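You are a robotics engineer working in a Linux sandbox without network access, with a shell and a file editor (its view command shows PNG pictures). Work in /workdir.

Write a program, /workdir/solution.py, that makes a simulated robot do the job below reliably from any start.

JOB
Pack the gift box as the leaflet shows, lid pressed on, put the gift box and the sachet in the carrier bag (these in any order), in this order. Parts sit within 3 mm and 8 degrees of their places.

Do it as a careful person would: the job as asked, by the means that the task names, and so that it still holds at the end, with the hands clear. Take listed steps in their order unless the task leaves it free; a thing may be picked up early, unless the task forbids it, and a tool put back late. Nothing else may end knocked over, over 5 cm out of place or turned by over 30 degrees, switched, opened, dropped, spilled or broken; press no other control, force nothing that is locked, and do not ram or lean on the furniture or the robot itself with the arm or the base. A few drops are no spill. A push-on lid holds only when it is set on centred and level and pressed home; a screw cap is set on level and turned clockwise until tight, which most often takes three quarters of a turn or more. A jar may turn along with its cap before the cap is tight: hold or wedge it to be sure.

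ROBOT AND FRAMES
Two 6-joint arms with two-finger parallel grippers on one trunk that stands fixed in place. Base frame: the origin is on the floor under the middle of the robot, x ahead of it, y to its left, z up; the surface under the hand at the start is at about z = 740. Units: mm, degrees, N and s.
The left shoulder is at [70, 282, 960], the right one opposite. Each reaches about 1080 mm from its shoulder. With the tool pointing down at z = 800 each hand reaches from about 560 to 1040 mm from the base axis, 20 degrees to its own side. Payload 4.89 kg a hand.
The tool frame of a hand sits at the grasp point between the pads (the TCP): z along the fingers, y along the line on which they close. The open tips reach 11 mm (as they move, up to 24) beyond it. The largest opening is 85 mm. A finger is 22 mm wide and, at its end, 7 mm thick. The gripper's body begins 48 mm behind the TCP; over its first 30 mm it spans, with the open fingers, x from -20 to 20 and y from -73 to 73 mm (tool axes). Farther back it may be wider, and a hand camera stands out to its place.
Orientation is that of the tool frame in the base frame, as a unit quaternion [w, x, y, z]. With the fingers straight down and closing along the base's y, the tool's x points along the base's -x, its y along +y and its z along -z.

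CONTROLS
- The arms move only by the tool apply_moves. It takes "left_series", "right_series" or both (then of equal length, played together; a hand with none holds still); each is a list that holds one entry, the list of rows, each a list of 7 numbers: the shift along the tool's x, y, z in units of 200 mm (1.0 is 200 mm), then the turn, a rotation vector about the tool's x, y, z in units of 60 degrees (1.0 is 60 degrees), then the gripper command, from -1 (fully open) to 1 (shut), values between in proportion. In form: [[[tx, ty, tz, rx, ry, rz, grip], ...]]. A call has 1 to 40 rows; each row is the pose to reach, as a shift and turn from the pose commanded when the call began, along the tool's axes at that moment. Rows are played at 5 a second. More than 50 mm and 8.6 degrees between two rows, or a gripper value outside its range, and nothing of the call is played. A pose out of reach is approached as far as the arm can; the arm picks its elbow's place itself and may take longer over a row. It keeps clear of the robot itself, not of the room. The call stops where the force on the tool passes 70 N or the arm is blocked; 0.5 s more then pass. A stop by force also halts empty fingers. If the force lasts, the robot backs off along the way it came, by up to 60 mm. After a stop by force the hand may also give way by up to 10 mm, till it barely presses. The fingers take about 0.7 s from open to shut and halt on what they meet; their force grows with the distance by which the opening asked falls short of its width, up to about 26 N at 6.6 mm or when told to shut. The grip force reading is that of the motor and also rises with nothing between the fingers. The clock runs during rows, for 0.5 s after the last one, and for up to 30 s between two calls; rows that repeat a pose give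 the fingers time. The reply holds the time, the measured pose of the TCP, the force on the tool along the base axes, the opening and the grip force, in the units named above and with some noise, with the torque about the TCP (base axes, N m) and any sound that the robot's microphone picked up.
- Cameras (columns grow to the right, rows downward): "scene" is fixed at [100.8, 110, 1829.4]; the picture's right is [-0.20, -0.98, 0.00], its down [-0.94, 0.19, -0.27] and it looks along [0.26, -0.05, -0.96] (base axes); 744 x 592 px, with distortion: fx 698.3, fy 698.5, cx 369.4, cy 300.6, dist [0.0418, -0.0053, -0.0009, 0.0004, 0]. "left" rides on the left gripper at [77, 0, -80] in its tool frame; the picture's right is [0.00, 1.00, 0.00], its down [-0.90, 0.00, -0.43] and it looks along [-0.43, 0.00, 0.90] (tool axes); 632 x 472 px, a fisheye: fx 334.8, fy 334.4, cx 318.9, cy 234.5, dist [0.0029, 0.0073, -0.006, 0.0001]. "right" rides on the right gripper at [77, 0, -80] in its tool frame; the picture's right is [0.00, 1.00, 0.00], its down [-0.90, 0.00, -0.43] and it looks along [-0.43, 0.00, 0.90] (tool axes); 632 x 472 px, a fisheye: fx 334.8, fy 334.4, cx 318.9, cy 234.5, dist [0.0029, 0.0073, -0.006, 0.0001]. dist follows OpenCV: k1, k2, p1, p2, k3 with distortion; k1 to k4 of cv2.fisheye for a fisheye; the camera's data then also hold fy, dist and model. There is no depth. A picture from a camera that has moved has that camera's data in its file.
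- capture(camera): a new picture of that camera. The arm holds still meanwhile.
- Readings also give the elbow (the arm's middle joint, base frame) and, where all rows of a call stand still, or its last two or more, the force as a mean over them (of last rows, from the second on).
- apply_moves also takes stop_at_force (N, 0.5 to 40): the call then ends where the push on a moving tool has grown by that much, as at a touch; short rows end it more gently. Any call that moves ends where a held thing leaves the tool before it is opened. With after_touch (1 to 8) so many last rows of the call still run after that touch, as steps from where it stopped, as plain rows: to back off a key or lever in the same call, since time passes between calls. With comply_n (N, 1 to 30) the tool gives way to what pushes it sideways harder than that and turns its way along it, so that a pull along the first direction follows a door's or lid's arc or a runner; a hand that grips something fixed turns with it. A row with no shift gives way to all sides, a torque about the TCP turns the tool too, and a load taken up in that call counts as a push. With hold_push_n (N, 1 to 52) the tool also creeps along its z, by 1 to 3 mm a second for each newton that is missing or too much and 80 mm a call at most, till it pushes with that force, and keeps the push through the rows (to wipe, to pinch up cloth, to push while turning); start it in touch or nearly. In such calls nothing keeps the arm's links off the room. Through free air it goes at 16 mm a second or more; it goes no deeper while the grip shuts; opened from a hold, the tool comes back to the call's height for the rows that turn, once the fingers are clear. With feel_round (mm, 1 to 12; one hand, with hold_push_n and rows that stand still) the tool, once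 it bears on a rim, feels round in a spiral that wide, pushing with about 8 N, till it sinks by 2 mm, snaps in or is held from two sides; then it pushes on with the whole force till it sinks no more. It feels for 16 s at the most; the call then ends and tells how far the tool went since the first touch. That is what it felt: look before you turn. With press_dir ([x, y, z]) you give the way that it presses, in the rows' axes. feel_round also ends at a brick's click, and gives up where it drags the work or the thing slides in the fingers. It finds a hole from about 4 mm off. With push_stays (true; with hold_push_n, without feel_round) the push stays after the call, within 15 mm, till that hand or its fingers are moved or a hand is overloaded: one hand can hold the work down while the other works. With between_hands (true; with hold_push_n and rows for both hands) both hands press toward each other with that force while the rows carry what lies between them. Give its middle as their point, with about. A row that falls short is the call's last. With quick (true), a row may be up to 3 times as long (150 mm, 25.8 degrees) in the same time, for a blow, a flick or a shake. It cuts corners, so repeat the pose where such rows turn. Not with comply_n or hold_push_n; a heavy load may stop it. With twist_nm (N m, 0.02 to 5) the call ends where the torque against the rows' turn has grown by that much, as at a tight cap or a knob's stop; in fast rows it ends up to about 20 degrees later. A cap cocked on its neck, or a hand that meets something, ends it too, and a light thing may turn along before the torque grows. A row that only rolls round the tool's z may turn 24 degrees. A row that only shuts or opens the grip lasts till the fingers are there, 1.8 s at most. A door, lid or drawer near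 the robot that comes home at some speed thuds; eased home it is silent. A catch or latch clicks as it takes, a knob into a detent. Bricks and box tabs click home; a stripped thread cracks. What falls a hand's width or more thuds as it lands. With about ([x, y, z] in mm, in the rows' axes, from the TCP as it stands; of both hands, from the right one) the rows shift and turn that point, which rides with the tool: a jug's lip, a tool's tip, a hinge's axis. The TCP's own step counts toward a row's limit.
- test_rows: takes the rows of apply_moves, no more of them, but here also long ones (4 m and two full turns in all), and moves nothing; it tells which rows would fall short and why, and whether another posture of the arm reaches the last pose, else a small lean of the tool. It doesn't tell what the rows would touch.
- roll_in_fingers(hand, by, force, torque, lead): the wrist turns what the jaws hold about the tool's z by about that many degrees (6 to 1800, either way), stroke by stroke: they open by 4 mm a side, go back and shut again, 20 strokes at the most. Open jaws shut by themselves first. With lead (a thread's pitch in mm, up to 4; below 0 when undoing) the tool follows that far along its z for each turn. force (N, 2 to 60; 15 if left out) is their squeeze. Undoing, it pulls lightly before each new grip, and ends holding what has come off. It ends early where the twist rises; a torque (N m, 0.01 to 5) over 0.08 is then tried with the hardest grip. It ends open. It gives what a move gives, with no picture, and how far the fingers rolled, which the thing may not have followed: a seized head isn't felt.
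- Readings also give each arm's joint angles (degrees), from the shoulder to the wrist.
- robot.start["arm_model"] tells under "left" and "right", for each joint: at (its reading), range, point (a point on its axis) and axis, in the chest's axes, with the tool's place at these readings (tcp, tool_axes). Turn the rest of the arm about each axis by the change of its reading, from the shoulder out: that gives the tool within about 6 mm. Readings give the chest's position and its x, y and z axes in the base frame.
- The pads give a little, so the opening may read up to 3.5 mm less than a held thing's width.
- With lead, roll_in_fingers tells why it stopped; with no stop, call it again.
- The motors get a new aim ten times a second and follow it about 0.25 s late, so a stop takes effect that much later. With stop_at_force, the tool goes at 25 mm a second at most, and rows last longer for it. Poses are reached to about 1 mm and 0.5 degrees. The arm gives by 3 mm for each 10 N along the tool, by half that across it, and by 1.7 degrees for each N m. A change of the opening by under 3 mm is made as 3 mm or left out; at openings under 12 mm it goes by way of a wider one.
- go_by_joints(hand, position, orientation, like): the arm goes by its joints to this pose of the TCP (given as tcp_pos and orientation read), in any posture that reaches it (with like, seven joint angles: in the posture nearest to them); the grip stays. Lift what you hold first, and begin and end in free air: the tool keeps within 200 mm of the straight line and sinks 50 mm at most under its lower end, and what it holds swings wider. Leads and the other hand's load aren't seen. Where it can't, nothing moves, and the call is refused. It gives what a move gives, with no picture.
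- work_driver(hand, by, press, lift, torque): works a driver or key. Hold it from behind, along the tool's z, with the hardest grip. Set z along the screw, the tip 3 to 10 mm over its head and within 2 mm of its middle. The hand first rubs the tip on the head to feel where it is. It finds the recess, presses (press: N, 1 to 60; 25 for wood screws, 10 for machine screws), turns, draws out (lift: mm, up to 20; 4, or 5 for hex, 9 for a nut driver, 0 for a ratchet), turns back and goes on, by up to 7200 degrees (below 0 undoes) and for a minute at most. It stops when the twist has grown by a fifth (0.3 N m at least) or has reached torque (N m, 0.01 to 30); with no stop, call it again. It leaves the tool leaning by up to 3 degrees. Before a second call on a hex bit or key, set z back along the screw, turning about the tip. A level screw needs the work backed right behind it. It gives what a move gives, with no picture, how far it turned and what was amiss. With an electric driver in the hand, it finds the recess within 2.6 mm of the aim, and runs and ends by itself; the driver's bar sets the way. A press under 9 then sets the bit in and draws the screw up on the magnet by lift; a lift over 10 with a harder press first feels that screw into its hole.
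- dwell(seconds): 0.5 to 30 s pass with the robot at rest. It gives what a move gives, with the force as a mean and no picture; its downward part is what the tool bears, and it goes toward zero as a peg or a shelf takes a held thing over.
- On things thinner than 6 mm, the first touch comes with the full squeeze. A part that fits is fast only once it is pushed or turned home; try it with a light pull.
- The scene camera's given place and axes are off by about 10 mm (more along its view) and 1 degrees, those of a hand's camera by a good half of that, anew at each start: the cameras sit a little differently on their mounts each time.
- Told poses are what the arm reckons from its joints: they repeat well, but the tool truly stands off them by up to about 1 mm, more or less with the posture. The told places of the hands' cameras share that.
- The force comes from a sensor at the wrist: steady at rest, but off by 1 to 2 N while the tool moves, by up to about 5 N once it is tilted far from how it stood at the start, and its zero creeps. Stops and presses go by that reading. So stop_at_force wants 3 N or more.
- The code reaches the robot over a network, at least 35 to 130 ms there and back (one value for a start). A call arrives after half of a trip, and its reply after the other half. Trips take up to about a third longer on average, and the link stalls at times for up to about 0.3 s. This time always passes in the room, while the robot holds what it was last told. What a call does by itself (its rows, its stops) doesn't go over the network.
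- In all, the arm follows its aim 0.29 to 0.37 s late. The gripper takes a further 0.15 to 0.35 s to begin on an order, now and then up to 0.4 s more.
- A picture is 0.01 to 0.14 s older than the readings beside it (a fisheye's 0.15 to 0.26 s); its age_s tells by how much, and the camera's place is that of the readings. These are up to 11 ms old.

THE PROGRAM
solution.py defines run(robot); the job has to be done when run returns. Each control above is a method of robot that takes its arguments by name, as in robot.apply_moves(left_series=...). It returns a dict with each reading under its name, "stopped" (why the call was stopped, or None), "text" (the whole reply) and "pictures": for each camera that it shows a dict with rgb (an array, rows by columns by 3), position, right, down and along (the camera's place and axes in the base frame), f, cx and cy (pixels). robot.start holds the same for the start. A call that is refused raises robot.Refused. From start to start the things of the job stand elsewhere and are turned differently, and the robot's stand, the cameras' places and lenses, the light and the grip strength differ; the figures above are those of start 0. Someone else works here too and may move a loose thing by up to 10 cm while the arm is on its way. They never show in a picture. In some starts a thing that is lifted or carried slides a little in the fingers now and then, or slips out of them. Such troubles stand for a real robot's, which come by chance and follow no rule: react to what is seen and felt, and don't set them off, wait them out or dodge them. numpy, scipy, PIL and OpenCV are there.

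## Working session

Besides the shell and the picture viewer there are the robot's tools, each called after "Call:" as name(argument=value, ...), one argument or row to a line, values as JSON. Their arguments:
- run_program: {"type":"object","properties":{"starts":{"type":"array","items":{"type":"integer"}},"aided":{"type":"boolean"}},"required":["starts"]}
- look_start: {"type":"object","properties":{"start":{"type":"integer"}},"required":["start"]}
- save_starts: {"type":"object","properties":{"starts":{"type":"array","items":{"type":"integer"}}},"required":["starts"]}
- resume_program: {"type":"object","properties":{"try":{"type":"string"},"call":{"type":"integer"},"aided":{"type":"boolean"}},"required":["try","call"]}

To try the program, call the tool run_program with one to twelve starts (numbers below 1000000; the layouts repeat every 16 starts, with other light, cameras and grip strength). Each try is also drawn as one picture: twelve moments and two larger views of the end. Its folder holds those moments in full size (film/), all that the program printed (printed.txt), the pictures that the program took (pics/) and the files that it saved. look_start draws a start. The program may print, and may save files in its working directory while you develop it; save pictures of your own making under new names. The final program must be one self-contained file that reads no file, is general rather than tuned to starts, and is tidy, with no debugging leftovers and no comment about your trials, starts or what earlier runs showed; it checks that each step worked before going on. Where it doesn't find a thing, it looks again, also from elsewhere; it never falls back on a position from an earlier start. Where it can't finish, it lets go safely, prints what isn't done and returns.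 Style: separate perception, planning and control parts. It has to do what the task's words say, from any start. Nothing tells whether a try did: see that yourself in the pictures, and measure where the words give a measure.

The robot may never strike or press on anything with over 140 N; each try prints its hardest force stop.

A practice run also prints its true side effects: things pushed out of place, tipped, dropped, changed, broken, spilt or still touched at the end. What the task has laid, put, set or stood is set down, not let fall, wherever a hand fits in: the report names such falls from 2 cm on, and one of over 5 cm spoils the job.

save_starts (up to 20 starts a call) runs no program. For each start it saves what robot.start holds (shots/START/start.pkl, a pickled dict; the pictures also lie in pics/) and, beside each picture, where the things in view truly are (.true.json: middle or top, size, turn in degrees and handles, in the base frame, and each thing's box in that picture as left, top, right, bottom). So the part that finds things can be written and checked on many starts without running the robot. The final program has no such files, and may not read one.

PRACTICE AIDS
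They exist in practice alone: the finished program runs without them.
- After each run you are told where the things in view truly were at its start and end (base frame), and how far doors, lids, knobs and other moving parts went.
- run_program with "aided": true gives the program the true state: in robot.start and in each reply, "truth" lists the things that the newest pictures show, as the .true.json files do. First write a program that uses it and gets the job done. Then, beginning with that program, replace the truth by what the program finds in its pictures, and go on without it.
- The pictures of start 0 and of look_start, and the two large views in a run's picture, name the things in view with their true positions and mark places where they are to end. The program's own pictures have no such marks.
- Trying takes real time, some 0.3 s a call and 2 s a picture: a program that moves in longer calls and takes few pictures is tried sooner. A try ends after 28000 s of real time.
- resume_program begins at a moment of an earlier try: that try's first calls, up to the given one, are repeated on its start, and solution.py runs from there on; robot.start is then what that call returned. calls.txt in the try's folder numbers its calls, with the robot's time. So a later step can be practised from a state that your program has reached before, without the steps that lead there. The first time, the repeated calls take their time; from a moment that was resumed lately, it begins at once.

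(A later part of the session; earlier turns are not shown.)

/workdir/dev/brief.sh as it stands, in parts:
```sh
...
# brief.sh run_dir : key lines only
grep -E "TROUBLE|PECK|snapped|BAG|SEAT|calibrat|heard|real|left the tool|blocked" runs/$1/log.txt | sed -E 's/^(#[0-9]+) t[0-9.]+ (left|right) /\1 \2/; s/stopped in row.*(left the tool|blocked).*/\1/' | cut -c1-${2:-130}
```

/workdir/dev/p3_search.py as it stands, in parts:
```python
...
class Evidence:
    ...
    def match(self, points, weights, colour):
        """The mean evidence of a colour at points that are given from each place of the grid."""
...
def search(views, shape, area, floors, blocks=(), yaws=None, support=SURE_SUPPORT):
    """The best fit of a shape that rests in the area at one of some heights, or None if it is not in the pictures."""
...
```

Call:
run_program(
  starts=[1,3,6,7,8,13,14,15],
  aided=true,
)

```text
start 1: the program ran to its end; ended at 969 s after 558 calls; force stops 0; side effects: none; picture: runs/019_start1/film.png
truly, at the start (base frame, mm): gift box middle [532.0, 3.0, 755.0], turned -89.0 degrees; black box insert middle [461.0, -62.0, 758.0], turned 90.0 degrees; mini face cream pot middle [367.0, 268.0, 766.0], turned 140.0 degrees; mini clay mask pot middle [325.0, 169.0, 766.0], turned 8.0 degrees; mini night cream pot middle [554.0, 165.0, 766.0], turned 36.0 degrees; pink guest soap middle [391.0, 84.0, 766.0], turned -153.0 degrees; small thank-you tag middle [445.0, 146.0, 766.0], turned -89.0 degrees; gold box lid middle [349.0, -65.0, 767.0], turned 82.0 degrees; carrier bag middle [481.0, -372.0, 802.0]; sachet middle [657.0, 295.0, 752.0], turned -105.0 degrees; lip balm leaflet middle [689.0, 25.0, 1480.0], turned -90.0 degrees
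truly, at the end (base frame, mm): gold box lid middle [482.0, -391.0, 771.0], turned 90.0 degrees; carrier bag middle [483.0, -372.0, 802.0]; sachet middle [482.0, -278.0, 788.0], turned -180.0 degrees; red tape gun middle [490.0, 677.0, 769.0], turned 10.0 degrees
truly, parts that move: white carton right bottom flap turns from 90 (shut) to 0 (open) degrees: -0 at the start, -0 to -0 on the way, -0 at the end; white carton back bottom flap turns from 90 (shut) to 0 (open) degrees: 0 at the start, 0 to 0 on the way, 0 at the end; white carton right wall turns from 90 (shut) to 0 (open) degrees: 2 at the start, 2 to 2 on the way, 2 at the end
Trying to pack the insert: the insert is not where it was.
Trying to pack the clay mask: the box is not where it was.
Trying to put the sachet into the bag: what the hand held has slipped out.
Trying to put the sachet into the bag: the sachet is not where it was.
The job is done.

start 3: the program ran to its end; ended at 579 s after 349 calls; force stops 0; side effects: none; picture: runs/019_start3/film.png
truly, at the start (base frame, mm): gift box middle [601.0, -104.0, 755.0], turned 83.0 degrees; black box insert middle [504.0, -123.0, 758.0], turned -92.0 degrees; mini face cream pot middle [388.0, 38.0, 766.0], turned 48.0 degrees; mini clay mask pot middle [530.0, 159.0, 766.0], turned 30.0 degrees; mini night cream pot middle [443.0, 99.0, 766.0], turned -102.0 degrees; pink guest soap middle [599.0, 65.0, 766.0], turned 64.0 degrees; small thank-you tag middle [503.0, 22.0, 766.0], turned -92.0 degrees; gold box lid middle [382.0, -151.0, 767.0], turned -102.0 degrees; carrier bag middle [531.0, -472.0, 802.0]; sachet middle [614.0, 175.0, 794.0], turned -86.0 degrees
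truly, at the end (base frame, mm): gift box middle [534.0, -490.0, 749.0], turned 90.0 degrees; black box insert middle [535.0, -490.0, 756.0], turned -90.0 degrees; mini face cream pot middle [534.0, -424.0, 764.0], turned 53.0 degrees; mini clay mask pot middle [535.0, -465.0, 764.0], turned 55.0 degrees; mini night cream pot middle [535.0, -509.0, 764.0], turned -101.0 degrees; pink guest soap middle [536.0, -543.0, 764.0], turned 90.0 degrees; small thank-you tag middle [535.0, -567.0, 764.0], turned -180.0 degrees; gold box lid middle [534.0, -490.0, 771.0], turned -90.0 degrees; carrier bag middle [533.0, -473.0, 802.0]; sachet middle [533.0, -377.0, 788.0], turned -179.0 degrees; white carton right bottom flap middle [439.0, 808.0, 744.0], turned to -0.0 degrees (shut 90.0, open 0.0); white carton back bottom flap middle [435.0, 844.0, 751.0], turned to 0.0 degrees (shut 90.0, open 0.0); red tape gun middle [540.0, 577.0, 769.0], turned 10.0 degrees
truly, parts that move: white carton right bottom flap turns from 90 (shut) to 0 (open) degrees: -0 at the start, -0 to -0 on the way, -0 at the end; white carton back bottom flap turns from 90 (shut) to 0 (open) degrees: 0 at the start, 0 to 0 on the way, 0 at the end; white carton right wall turns from 90 (shut) to 0 (open) degrees: 2 at the start, 2 to 2 on the way, 2 at the end; white carton back wall turns from 90 (shut) to 0 (open) degrees: 178 at the start, 178 to 178 on the way, 178 at the end
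The job is done.

start 6: the program ran to its end; ended at 749 s after 446 calls; force stops 0; side effects: none; picture: runs/019_start6/film.png
truly, at the start (base frame, mm): gift box middle [535.0, 2.0, 755.0], turned -92.0 degrees; black box insert middle [455.0, 5.0, 758.0], turned -92.0 degrees; mini face cream pot middle [325.0, 274.0, 763.0], turned 98.0 degrees; mini clay mask pot middle [340.0, 153.0, 766.0], turned -61.0 degrees; mini night cream pot middle [520.0, 154.0, 766.0], turned -68.0 degrees; pink guest soap middle [397.0, 135.0, 766.0], turned 41.0 degrees; small thank-you tag middle [455.0, 150.0, 766.0], turned -92.0 degrees; gold box lid middle [372.0, 8.0, 767.0], turned -92.0 degrees; carrier bag middle [481.0, -322.0, 802.0]; sachet middle [518.0, 340.0, 794.0], turned -119.0 degrees
truly, at the end (base frame, mm): gift box middle [483.0, -340.0, 749.0], turned -91.0 degrees; gold box lid middle [483.0, -340.0, 770.0], turned -90.0 degrees; carrier bag middle [483.0, -323.0, 802.0]; sachet middle [485.0, -227.0, 788.0], turned 0.0 degrees; red tape gun middle [490.0, 727.0, 769.0], turned 10.0 degrees
truly, parts that move: white carton right bottom flap turns from 90 (shut) to 0 (open) degrees: -0 at the start, -0 to -0 on the way, -0 at the end
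Trying to pack the soap: what the hand held has slipped out.
The job is done.

start 7: the program ran to its end; ended at 751 s after 432 calls; force stops 0; side effects: none; picture: runs/019_start7/film.png
truly, at the start (base frame, mm): gift box middle [533.0, 9.0, 755.0], turned 95.0 degrees; black box insert middle [465.0, -40.0, 758.0], turned -88.0 degrees; mini face cream pot middle [457.0, 286.0, 766.0], turned -119.0 degrees; mini clay mask pot middle [316.0, 257.0, 763.0], turned -148.0 degrees; mini night cream pot middle [385.0, 323.0, 763.0], turned 9.0 degrees; pink guest soap middle [350.0, 193.0, 766.0], turned -149.0 degrees; small thank-you tag middle [455.0, 104.0, 766.0], turned -88.0 degrees; gold box lid middle [365.0, -76.0, 767.0], turned 110.0 degrees; carrier bag middle [481.0, -372.0, 802.0]; sachet middle [574.0, 310.0, 794.0], turned -175.0 degrees; lip balm leaflet middle [689.0, 25.0, 1480.0], turned -90.0 degrees
truly, at the end (base frame, mm): gift box middle [483.0, -391.0, 749.0], turned 91.0 degrees; gold box lid middle [483.0, -391.0, 771.0], turned 90.0 degrees; carrier bag middle [484.0, -371.0, 802.0]; sachet middle [485.0, -276.0, 788.0], turned 1.0 degrees; red tape gun middle [490.0, 677.0, 769.0], turned 10.0 degrees
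truly, parts that move: white carton right bottom flap turns from 90 (shut) to 0 (open) degrees: -0 at the start, -0 to -0 on the way, -0 at the end; white carton back bottom flap turns from 90 (shut) to 0 (open) degrees: 0 at the start, 0 to 0 on the way, 0 at the end; white carton right wall turns from 90 (shut) to 0 (open) degrees: 2 at the start, 2 to 2 on the way, 2 at the end
Trying to pack the night cream: what the hand held has slipped out.
The job is done.

start 8: the program ran to its end; ended at 726 s after 436 calls; force stops 0; side effects: none; picture: runs/019_start8/film.png
truly, at the start (base frame, mm): gift box middle [547.0, 95.0, 755.0], turned 94.0 degrees; black box insert middle [464.0, 61.0, 758.0], turned 90.0 degrees; mini face cream pot middle [399.0, 307.0, 766.0], turned 40.0 degrees; mini clay mask pot middle [311.0, 336.0, 764.0], turned -170.0 degrees; mini night cream pot middle [551.0, 413.0, 763.0], turned -132.0 degrees; pink guest soap middle [580.0, 334.0, 766.0], turned -168.0 degrees; small thank-you tag middle [448.0, 189.0, 766.0], turned -88.0 degrees; gold box lid middle [374.0, 41.0, 767.0], turned -88.0 degrees; carrier bag middle [481.0, -272.0, 802.0]; sachet middle [578.0, 273.0, 794.0], turned -177.0 degrees; lip balm leaflet middle [689.0, 125.0, 1480.0], turned -90.0 degrees
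truly, at the end (base frame, mm): gift box middle [482.0, -290.0, 749.0], turned 90.0 degrees; gold box lid middle [482.0, -290.0, 770.0], turned -90.0 degrees; carrier bag middle [484.0, -272.0, 802.0]; sachet middle [485.0, -177.0, 788.0], turned 180.0 degrees; red tape gun middle [490.0, 777.0, 769.0], turned 10.0 degrees
Trying to pack the face cream: the face cream is not where it was.
The job is done.

start 13: the program ran to its end; ended at 954 s after 540 calls; force stops 0; side effects: none; picture: runs/019_start13/film.png
truly, at the start (base frame, mm): gift box middle [491.0, -32.0, 755.0], turned -90.0 degrees; black box insert middle [411.0, -32.0, 758.0], turned -90.0 degrees; mini face cream pot middle [270.0, 132.0, 763.0], turned -169.0 degrees; mini clay mask pot middle [417.0, 225.0, 766.0], turned 1.0 degrees; mini night cream pot middle [298.0, 308.0, 766.0], turned -118.0 degrees; pink guest soap middle [459.0, 337.0, 760.0], turned 57.0 degrees; small thank-you tag middle [406.0, 113.0, 766.0], turned -90.0 degrees; gold box lid middle [309.0, -85.0, 767.0], turned -85.0 degrees; carrier bag middle [431.0, -372.0, 802.0]; sachet middle [545.0, 255.0, 794.0], turned -88.0 degrees; lip balm leaflet middle [639.0, 25.0, 1480.0], turned -90.0 degrees; gift box leaflet middle [672.0, -94.0, 873.0], turned -91.0 degrees
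truly, at the end (base frame, mm): gold box lid middle [434.0, -392.0, 771.0], turned -90.0 degrees; carrier bag middle [432.0, -372.0, 802.0]; sachet middle [433.0, -279.0, 788.0], turned -180.0 degrees; red tape gun middle [440.0, 677.0, 769.0], turned 10.0 degrees
truly, parts that move: white carton right bottom flap turns from 90 (shut) to 0 (open) degrees: -0 at the start, -0 to -0 on the way, -0 at the end; white carton back bottom flap turns from 90 (shut) to 0 (open) degrees: 0 at the start, 0 to 0 on the way, 0 at the end; white carton right wall turns from 90 (shut) to 0 (open) degrees: 2 at the start, 2 to 2 on the way, 2 at the end; white carton back wall turns from 90 (shut) to 0 (open) degrees: 178 at the start, 178 to 178 on the way, 178 at the end
Trying to put the sachet into the bag: the sachet is not where it was.
Trying to put the sachet into the bag: what the hand held has slipped out.
The job is done.

start 14: the program ran to its end; ended at 677 s after 391 calls; force stops 0; side effects: none; picture: runs/019_start14/film.png
truly, at the start (base frame, mm): gift box middle [591.0, -43.0, 755.0], turned -88.0 degrees; black box insert middle [511.0, -45.0, 758.0], turned -88.0 degrees; mini face cream pot middle [477.0, 194.0, 766.0], turned -74.0 degrees; mini clay mask pot middle [439.0, 72.0, 766.0], turned -83.0 degrees; mini night cream pot middle [619.0, 118.0, 766.0], turned -6.0 degrees; pink guest soap middle [357.0, 112.0, 748.0], turned 125.0 degrees; small thank-you tag middle [502.0, 100.0, 766.0], turned -88.0 degrees; gold box lid middle [402.0, -93.0, 767.0], turned -76.0 degrees; carrier bag middle [531.0, -372.0, 802.0]; sachet middle [559.0, 289.0, 794.0], turned 156.0 degrees; lip balm leaflet middle [739.0,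 25.0, 1480.0], turned -90.0 degrees
truly, at the end (base frame, mm): gift box middle [532.0, -393.0, 749.0], turned -89.0 degrees; black box insert middle [532.0, -392.0, 756.0], turned -89.0 degrees; mini face cream pot middle [531.0, -326.0, 764.0], turned -66.0 degrees; mini clay mask pot middle [531.0, -369.0, 764.0], turned -79.0 degrees; mini night cream pot middle [532.0, -410.0, 764.0], turned 4.0 degrees; pink guest soap middle [532.0, -446.0, 764.0], turned 91.0 degrees; small thank-you tag middle [533.0, -469.0, 764.0], turned -179.0 degrees; gold box lid middle [532.0, -393.0, 770.0], turned -89.0 degrees; carrier bag middle [533.0, -372.0, 802.0]; sachet middle [532.0, -276.0, 788.0], turned -179.0 degrees; red tape gun middle [540.0, 677.0, 769.0], turned 10.0 degrees
truly, parts that move: white carton right bottom flap turns from 90 (shut) to 0 (open) degrees: -0 at the start, -0 to -0 on the way, -0 at the end; white carton back bottom flap turns from 90 (shut) to 0 (open) degrees: 0 at the start, 0 to 0 on the way, 0 at the end
The job is done.

start 15: the program ran to its end; ended at 681 s after 417 calls; force stops 0; side effects: none; picture: runs/019_start15/film.png
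truly, at the start (base frame, mm): gift box middle [541.0, 68.0, 755.0], turned -90.0 degrees; black box insert middle [461.0, 68.0, 758.0], turned -90.0 degrees; mini face cream pot middle [526.0, 220.0, 766.0], turned 112.0 degrees; mini clay mask pot middle [554.0, 428.0, 764.0], turned 28.0 degrees; mini night cream pot middle [325.0, 304.0, 764.0], turned 101.0 degrees; pink guest soap middle [473.0, 373.0, 766.0], turned -167.0 degrees; small thank-you tag middle [456.0, 213.0, 766.0], turned -90.0 degrees; gold box lid middle [378.0, 68.0, 767.0], turned -90.0 degrees; carrier bag middle [481.0, -272.0, 802.0]; sachet middle [564.0, 298.0, 794.0], turned -100.0 degrees; lip balm leaflet middle [689.0, 125.0, 1480.0], turned -90.0 degrees
truly, at the end (base frame, mm): gift box middle [483.0, -292.0, 749.0], turned -90.0 degrees; black box insert middle [484.0, -291.0, 756.0], turned -90.0 degrees; mini face cream pot middle [484.0, -226.0, 764.0], turned 120.0 degrees; mini clay mask pot middle [485.0, -268.0, 764.0], turned 54.0 degrees; mini night cream pot middle [484.0, -310.0, 764.0], turned 122.0 degrees; pink guest soap middle [484.0, -346.0, 764.0], turned -90.0 degrees; small thank-you tag middle [485.0, -369.0, 764.0], turned 0.0 degrees; gold box lid middle [483.0, -292.0, 770.0], turned -90.0 degrees; carrier bag middle [485.0, -274.0, 802.0]; sachet middle [486.0, -180.0, 788.0], turned -180.0 degrees; red tape gun middle [490.0, 777.0, 769.0], turned 10.0 degrees
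Trying to pack the lid: the lid is not where it was.
The job is done.
```

View /workdir/runs/019_start3/film.png

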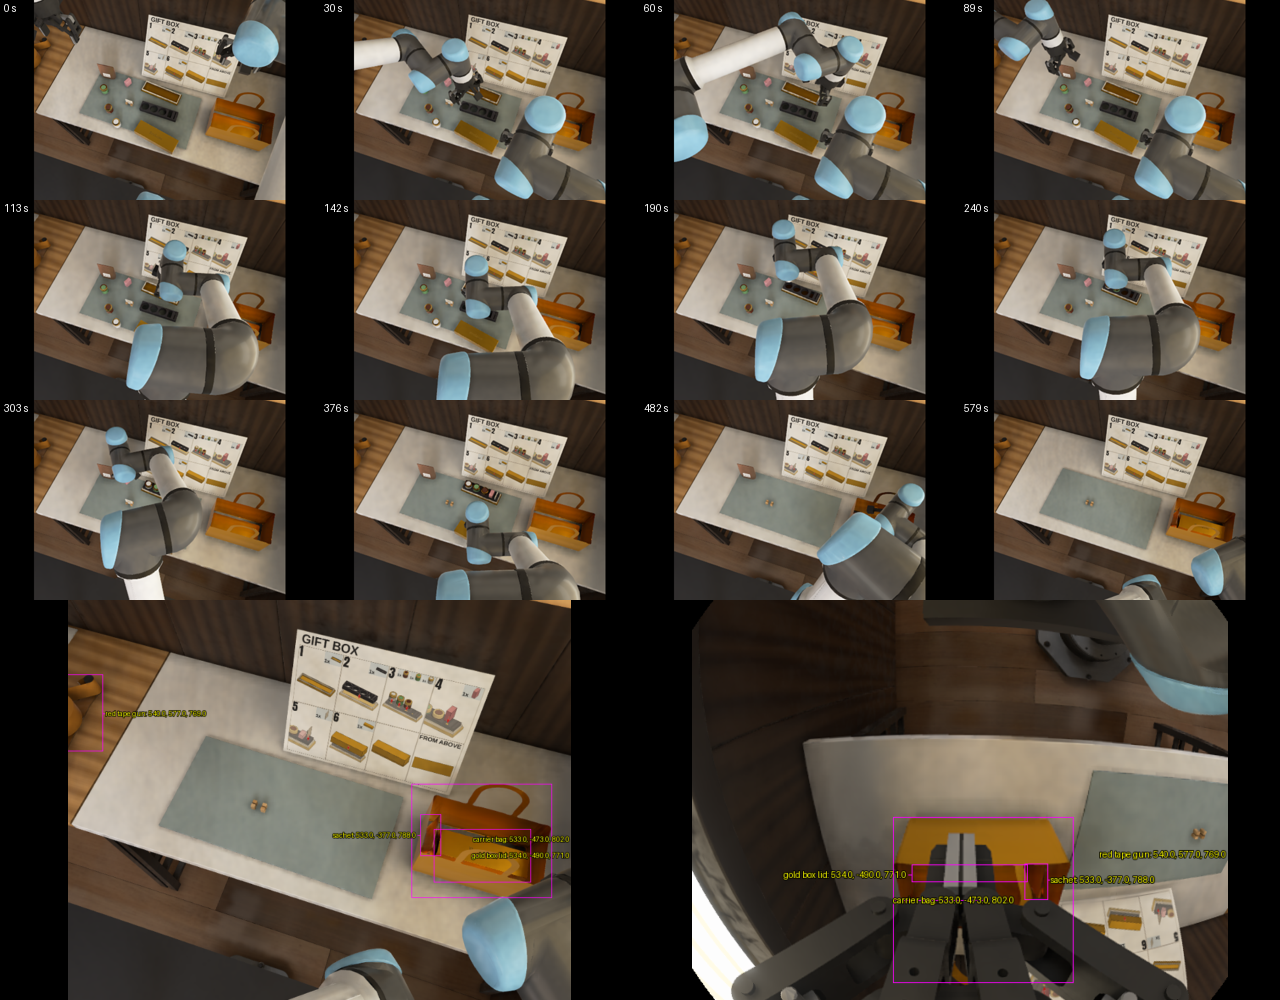

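```bash
cd /workdir; for s in 1 3 6 7 8 13 14 15; do echo "--- $s"; grep -E "PECK" runs/019_start$s/log.txt | sed -E 's/ PECK//; s/ 0 0 short//' | tr '\n' ';'; echo; grep -E "snapped|BAG|real|TRUTH bag" runs/019_start$s/log.txt | tr '\n' ';'; echo; grep SEAT runs/019_start$s/log.txt | sed -E 's/ SEAT.*rise//' | tr '\n' ';'; echo; done | cut -c1-420
```

```text
--- 1
insert 0.3;face cream 1.0;clay mask 1.1;night cream 0.8;soap 0.7;tag -0.1;lid -0.3;
snapped True height -0.1;box BAG short 1.1;sachet BAG short -0.5;real 928 in calls 832 cpu 78 calls 558;
insert 1.6 s 0.20 2050 col 0.02;insert 0.6 s 0.88 324 col 0.87;face cream 1.8 s 0.79 93 col 0.82;clay mask 1.4 s 0.81 93 col 0.87;night cream 0.9 s 0.70 93 col 0.84;soap 2.3 s 0.94 84 col 0.74;tag 0.3 s 0.90 57 col 0.98;lid 1.2 s 0.90 140 col 0.86;
--- 3
insert 0.6;face cream 1.7;clay mask 1.3;night cream 0.7;soap 0.8;tag -1.8;lid 5.9;lid felt round [-3.87 -1.02 -4.01];
snapped True height -0.4;box BAG short 1.6;sachet BAG short -0.4;real 689 in calls 643 cpu 31 calls 349;
insert 0.5 s 0.90 329 col 0.88;face cream 2.2 s 0.87 94 col 0.89;clay mask 1.8 s 0.84 95 col 0.88;night cream 2.3 s 0.75 95 col 0.86;soap 2.1 s 0.92 84 col 1.01;tag -0.0 s 0.93 57 col 0.98;lid 1.6 s 0.95 140 col 1.01;
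--- 6
insert 0.3;face cream 2.1;clay mask 1.7;night cream 0.7;soap 0.9;tag 22.2;tag 22.1;tag 1.2 0 short 23.8;tag -1.2 0 short -0.3;lid 5.1;lid felt round [-0.16 -0.53 -1.09];
snapped True height -2.3;box BAG short 0.2;sachet BAG short 6.9;real 782 in calls 715 cpu 49 calls 446;
insert 0.4 s 0.91 329 col 0.65;face cream 2.1 s 0.84 93 col 0.95;clay mask 1.7 s 0.78 93 col 0.95;night cream 2.6 s 0.71 95 col 0.88;soap 1.1 s 0.21 306 col 0.04;soap 2.1 s 0.92 84 col 1.01;tag 0.9 s 0.93 57 col 0.98;lid 0.8 s 0.94 140 col 1.01;
--- 7
insert 0.5;face cream 1.6;clay mask 1.7;night cream 0.2;soap -0.0;tag -0.4;lid 5.2;lid felt round [ 0.81 -0.17 -0.47];
snapped True height -0.6;box BAG short 1.1;sachet BAG short -0.1;real 802 in calls 726 cpu 54 calls 432;
insert 0.5 s 0.94 330 col 0.87;face cream 2.3 s 0.89 94 col 0.80;clay mask 2.1 s 0.81 94 col 0.85;night cream -2.8 s 0.41 389 col 0.07;night cream 2.5 s 0.73 94 col 0.89;soap 1.8 s 0.92 83 col 1.01;tag 0.6 s 0.92 57 col 0.98;lid 1.1 s 0.93 140 col 1.01;
--- 8
insert -0.2;face cream 1.6;clay mask 1.7;night cream 0.5;soap 0.9;tag 0.2;lid -0.5;
snapped True height -1.5;box BAG short -0.1;sachet BAG short -0.4;real 770 in calls 681 cpu 67 calls 436;
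insert 0.8 s 0.90 311 col 0.38;face cream -1.8 s 0.39 431 col 0.16;face cream 1.4 s 0.81 92 col 0.78;clay mask 1.7 s 0.77 94 col 0.86;night cream 0.4 s 0.64 94 col 0.82;soap 2.2 s 0.93 84 col 1.01;tag 0.4 s 0.52 57 col 0.44;lid 0.9 s 0.73 140 col 0.83;
--- 13
insert 0.7;face cream 1.6;clay mask 1.9;night cream 0.6;soap 1.1;tag 23.5;tag -0.4;lid 5.6;lid felt round [-0.22 -0.26 -1.95];
snapped True height 0.7;box BAG short 0.7;sachet BAG short -0.3;real 995 in calls 890 cpu 83 calls 540;
insert 0.8 s 0.93 341 col 0.86;face cream 2.0 s 0.85 95 col 0.89;clay mask 2.0 s 0.77 96 col 0.89;night cream 1.9 s 0.68 95 col 0.86;soap 2.0 s 0.91 84 col 1.01;tag 1.3 s 0.92 59 col 0.98;lid 0.8 s 0.94 140 col 1.01;
--- 14
insert 0.2;face cream 1.4;clay mask 1.2;night cream 0.5;soap 0.3;tag 22.1;tag 21.9;tag 1.2 0 short 24.3;tag -1.2 0 short 0.1;lid -1.0;
snapped True height -1.8;box BAG short -0.6;sachet BAG short -0.4;real 753 in calls 688 cpu 46 calls 391;
insert 0.2 s 0.94 328 col 0.84;face cream 1.5 s 0.85 92 col 0.88;clay mask 1.6 s 0.80 95 col 0.90;night cream 1.7 s 0.74 94 col 0.82;soap 1.0 s 0.91 82 col 1.01;tag 0.3 s 0.92 57 col 0.98;lid 0.5 s 0.93 140 col 1.01;
--- 15
insert 0.2;face cream 1.2;clay mask 1.6;night cream 0.3;soap -0.5;tag -0.1;lid -0.7;
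snapped True height -1.9;box BAG short 0.5;sachet BAG short 6.6;real 739 in calls 666 cpu 51 calls 417;
insert 0.5 s 0.92 330 col 0.77;face cream 1.7 s 0.84 92 col 0.87;clay mask 1.9 s 0.81 95 col 0.92;night cream 1.8 s 0.70 96 col 0.87;soap 2.0 s 0.93 84 col 1.01;tag 1.0 s 0.51 57 col 0.48;lid -0.3 s 0.39 1498 col 0.24;lid 0.3 s 0.92 140 col 1.01;
```

```bash
cd /workdir && cat > dev/slips.py <<'EOF'
import re,sys,glob
for d in sorted(glob.glob('/workdir/runs/'+sys.argv[1])):
    L=open(d+'/log.txt').read().split('\n')
    for i,l in enumerate(L):
        if l.startswith('TROUBLE') and ('slipped' in l or 'not in the hand' in l):
            j=max(k for k in range(i) if 'lifted' in L[k])
            mv=[x for x in L[j-1:i] if re.match(r'#\d+ t\d',x)]
            p=lambda x: re.search(r't([\d.]+) .*?(\[[^\]]*\])',x).groups()
            st=[x for x in mv if 'left the tool' in x][:1] or mv[-1:]
            nm=L[j].split(' lifted')[0]
            after=[x for x in L[i:i+80] if x.startswith(nm+' refit')][:1]
            print(d[-11:],nm,'after %.0fs'%(float(p(st[0])[0])-float(p(mv[0])[0])),p(mv[0])[1],'->',p(st[0])[1], after and after[0][after[0].index('err'):])
EOF
python3 dev/slips.py "01[3-9]_start*"; grep -A25 "slipped" runs/019_start13/log.txt | grep -vE "^#" | cut -c1-170 | head
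```

```text
/014_start0 box after 97s [483.6, 34.9, 819.4] -> [593.2, 333.8, 765.9] []
014_start10 night cream after 2s [528.0, 385.1, 817.6] -> [539.5, 289.1, 833.4] err [ 0.2  0.6 -0. ] tilt 0.0
/014_start5 night cream after 40s [292.6, 252.7, 806.5] -> [307.2, 51.3, 821.4] err [-0.8  0.9  0. ] tilt 0.0
/015_start1 sachet after 0s [634.2, 298.9, 795.5] -> [634.2, 298.9, 795.5] err [ 0.3 -0.8 -0.1] tilt 99.1
/015_start1 sachet after 0s [629.6, 292.1, 790.4] -> [629.6, 292.1, 790.4] err [ 0.3 -0.7 -0.1] tilt 99.1
/015_start1 sachet after 0s [623.6, 287.7, 789.3] -> [623.6, 287.7, 789.3] []
/015_start6 soap after 53s [396.3, 134.2, 820.7] -> [481.6, 86.2, 961.0] err [-0.8 -1.3 -0.4] tilt 90.0
/015_start6 tag after 137s [454.9, 148.8, 827.0] -> [522.1, -33.5, 902.1] err [-1.6 -0.9  0.1] tilt 90.0
/015_start7 sachet after 7s [574.9, 310.7, 873.1] -> [429.0, -108.3, 1040.9] err [-0.   0.4 -1.1] tilt 99.1
/015_start7 sachet after 7s [574.9, 310.7, 873.1] -> [429.0, -108.3, 1040.9] err [-144.3 -225.4 -201.2] tilt 99.1
/015_start8 clay mask after 39s [370.4, 269.5, 821.0] -> [550.4, 419.8, 818.6] []
/015_start8 box after 32s [547.3, 92.1, 819.3] -> [482.4, -292.2, 820.8] []
/019_start1 box after 90s [530.9, 3.9, 820.3] -> [634.3, 298.9, 796.8] []
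019_start13 box after 175s [496.8, -32.7, 819.3] -> [597.0, 254.6, 796.9] []
/019_start6 soap after 1s [396.2, 134.5, 820.5] -> [398.0, 131.7, 865.7] err [-1.2 -1.  -0.1] tilt 0.0
/019_start7 night cream after 2s [384.1, 330.2, 817.3] -> [423.7, 240.5, 849.2] err [-0.4  1.  -0.1] tilt 0.0
TROUBLE what the hand held has slipped out w423.pkl
===== put the sachet into the bag 2 recover
sachet refit 9 [np.float64(0.77), np.float64(0.74)] 811 col 0.94 moved [ 0.24  0.04 -0.48] err [-0.1  0.6 -0. ] tilt 99.1
===== put the sachet into the bag 2 
```

```bash
cd /workdir; ls; ls dev; wc -l dev/p*.py dev/dbg.py; ls runs | tail -12
```

```text
dev
pics
runs
shots
solution.py
start0
bak1
base.py
brief.sh
build.sh
cal6.pkl
cal_survey.pkl
cam.py
dbg.py
ed.py
fix6L.npy
fix6R.npy
lib.py
mech.py
mech2.py
mech3.py
p0_head.py
p1_models.py
p2_view.py
p3_search.py
p4_world.py
p5_plan.py
p6_control.py
p7_job.py
slips.py
survey.py
t_plan.py
world16.pkl
world17.pkl
world18.pkl
world19.pkl
world20.pkl
world21.pkl
world22.pkl
world23.pkl
world24.pkl
world25.pkl
world26.pkl
world27.pkl
world28.pkl
world29.pkl
world30.pkl
world31.pkl
x_flat.py
x_wiggle.py
xbuild.sh
   175 dev/p0_head.py
   287 dev/p1_models.py
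   229 dev/p2_view.py
   179 dev/p3_search.py
   196 dev/p4_world.py
   361 dev/p5_plan.py
   350 dev/p6_control.py
   388 dev/p7_job.py
    46 dev/dbg.py
  2211 total
016_start6
017_start6
018_start12
018_start3
019_start1
019_start13
019_start14
019_start15
019_start3
019_start6
019_start7
019_start8
```

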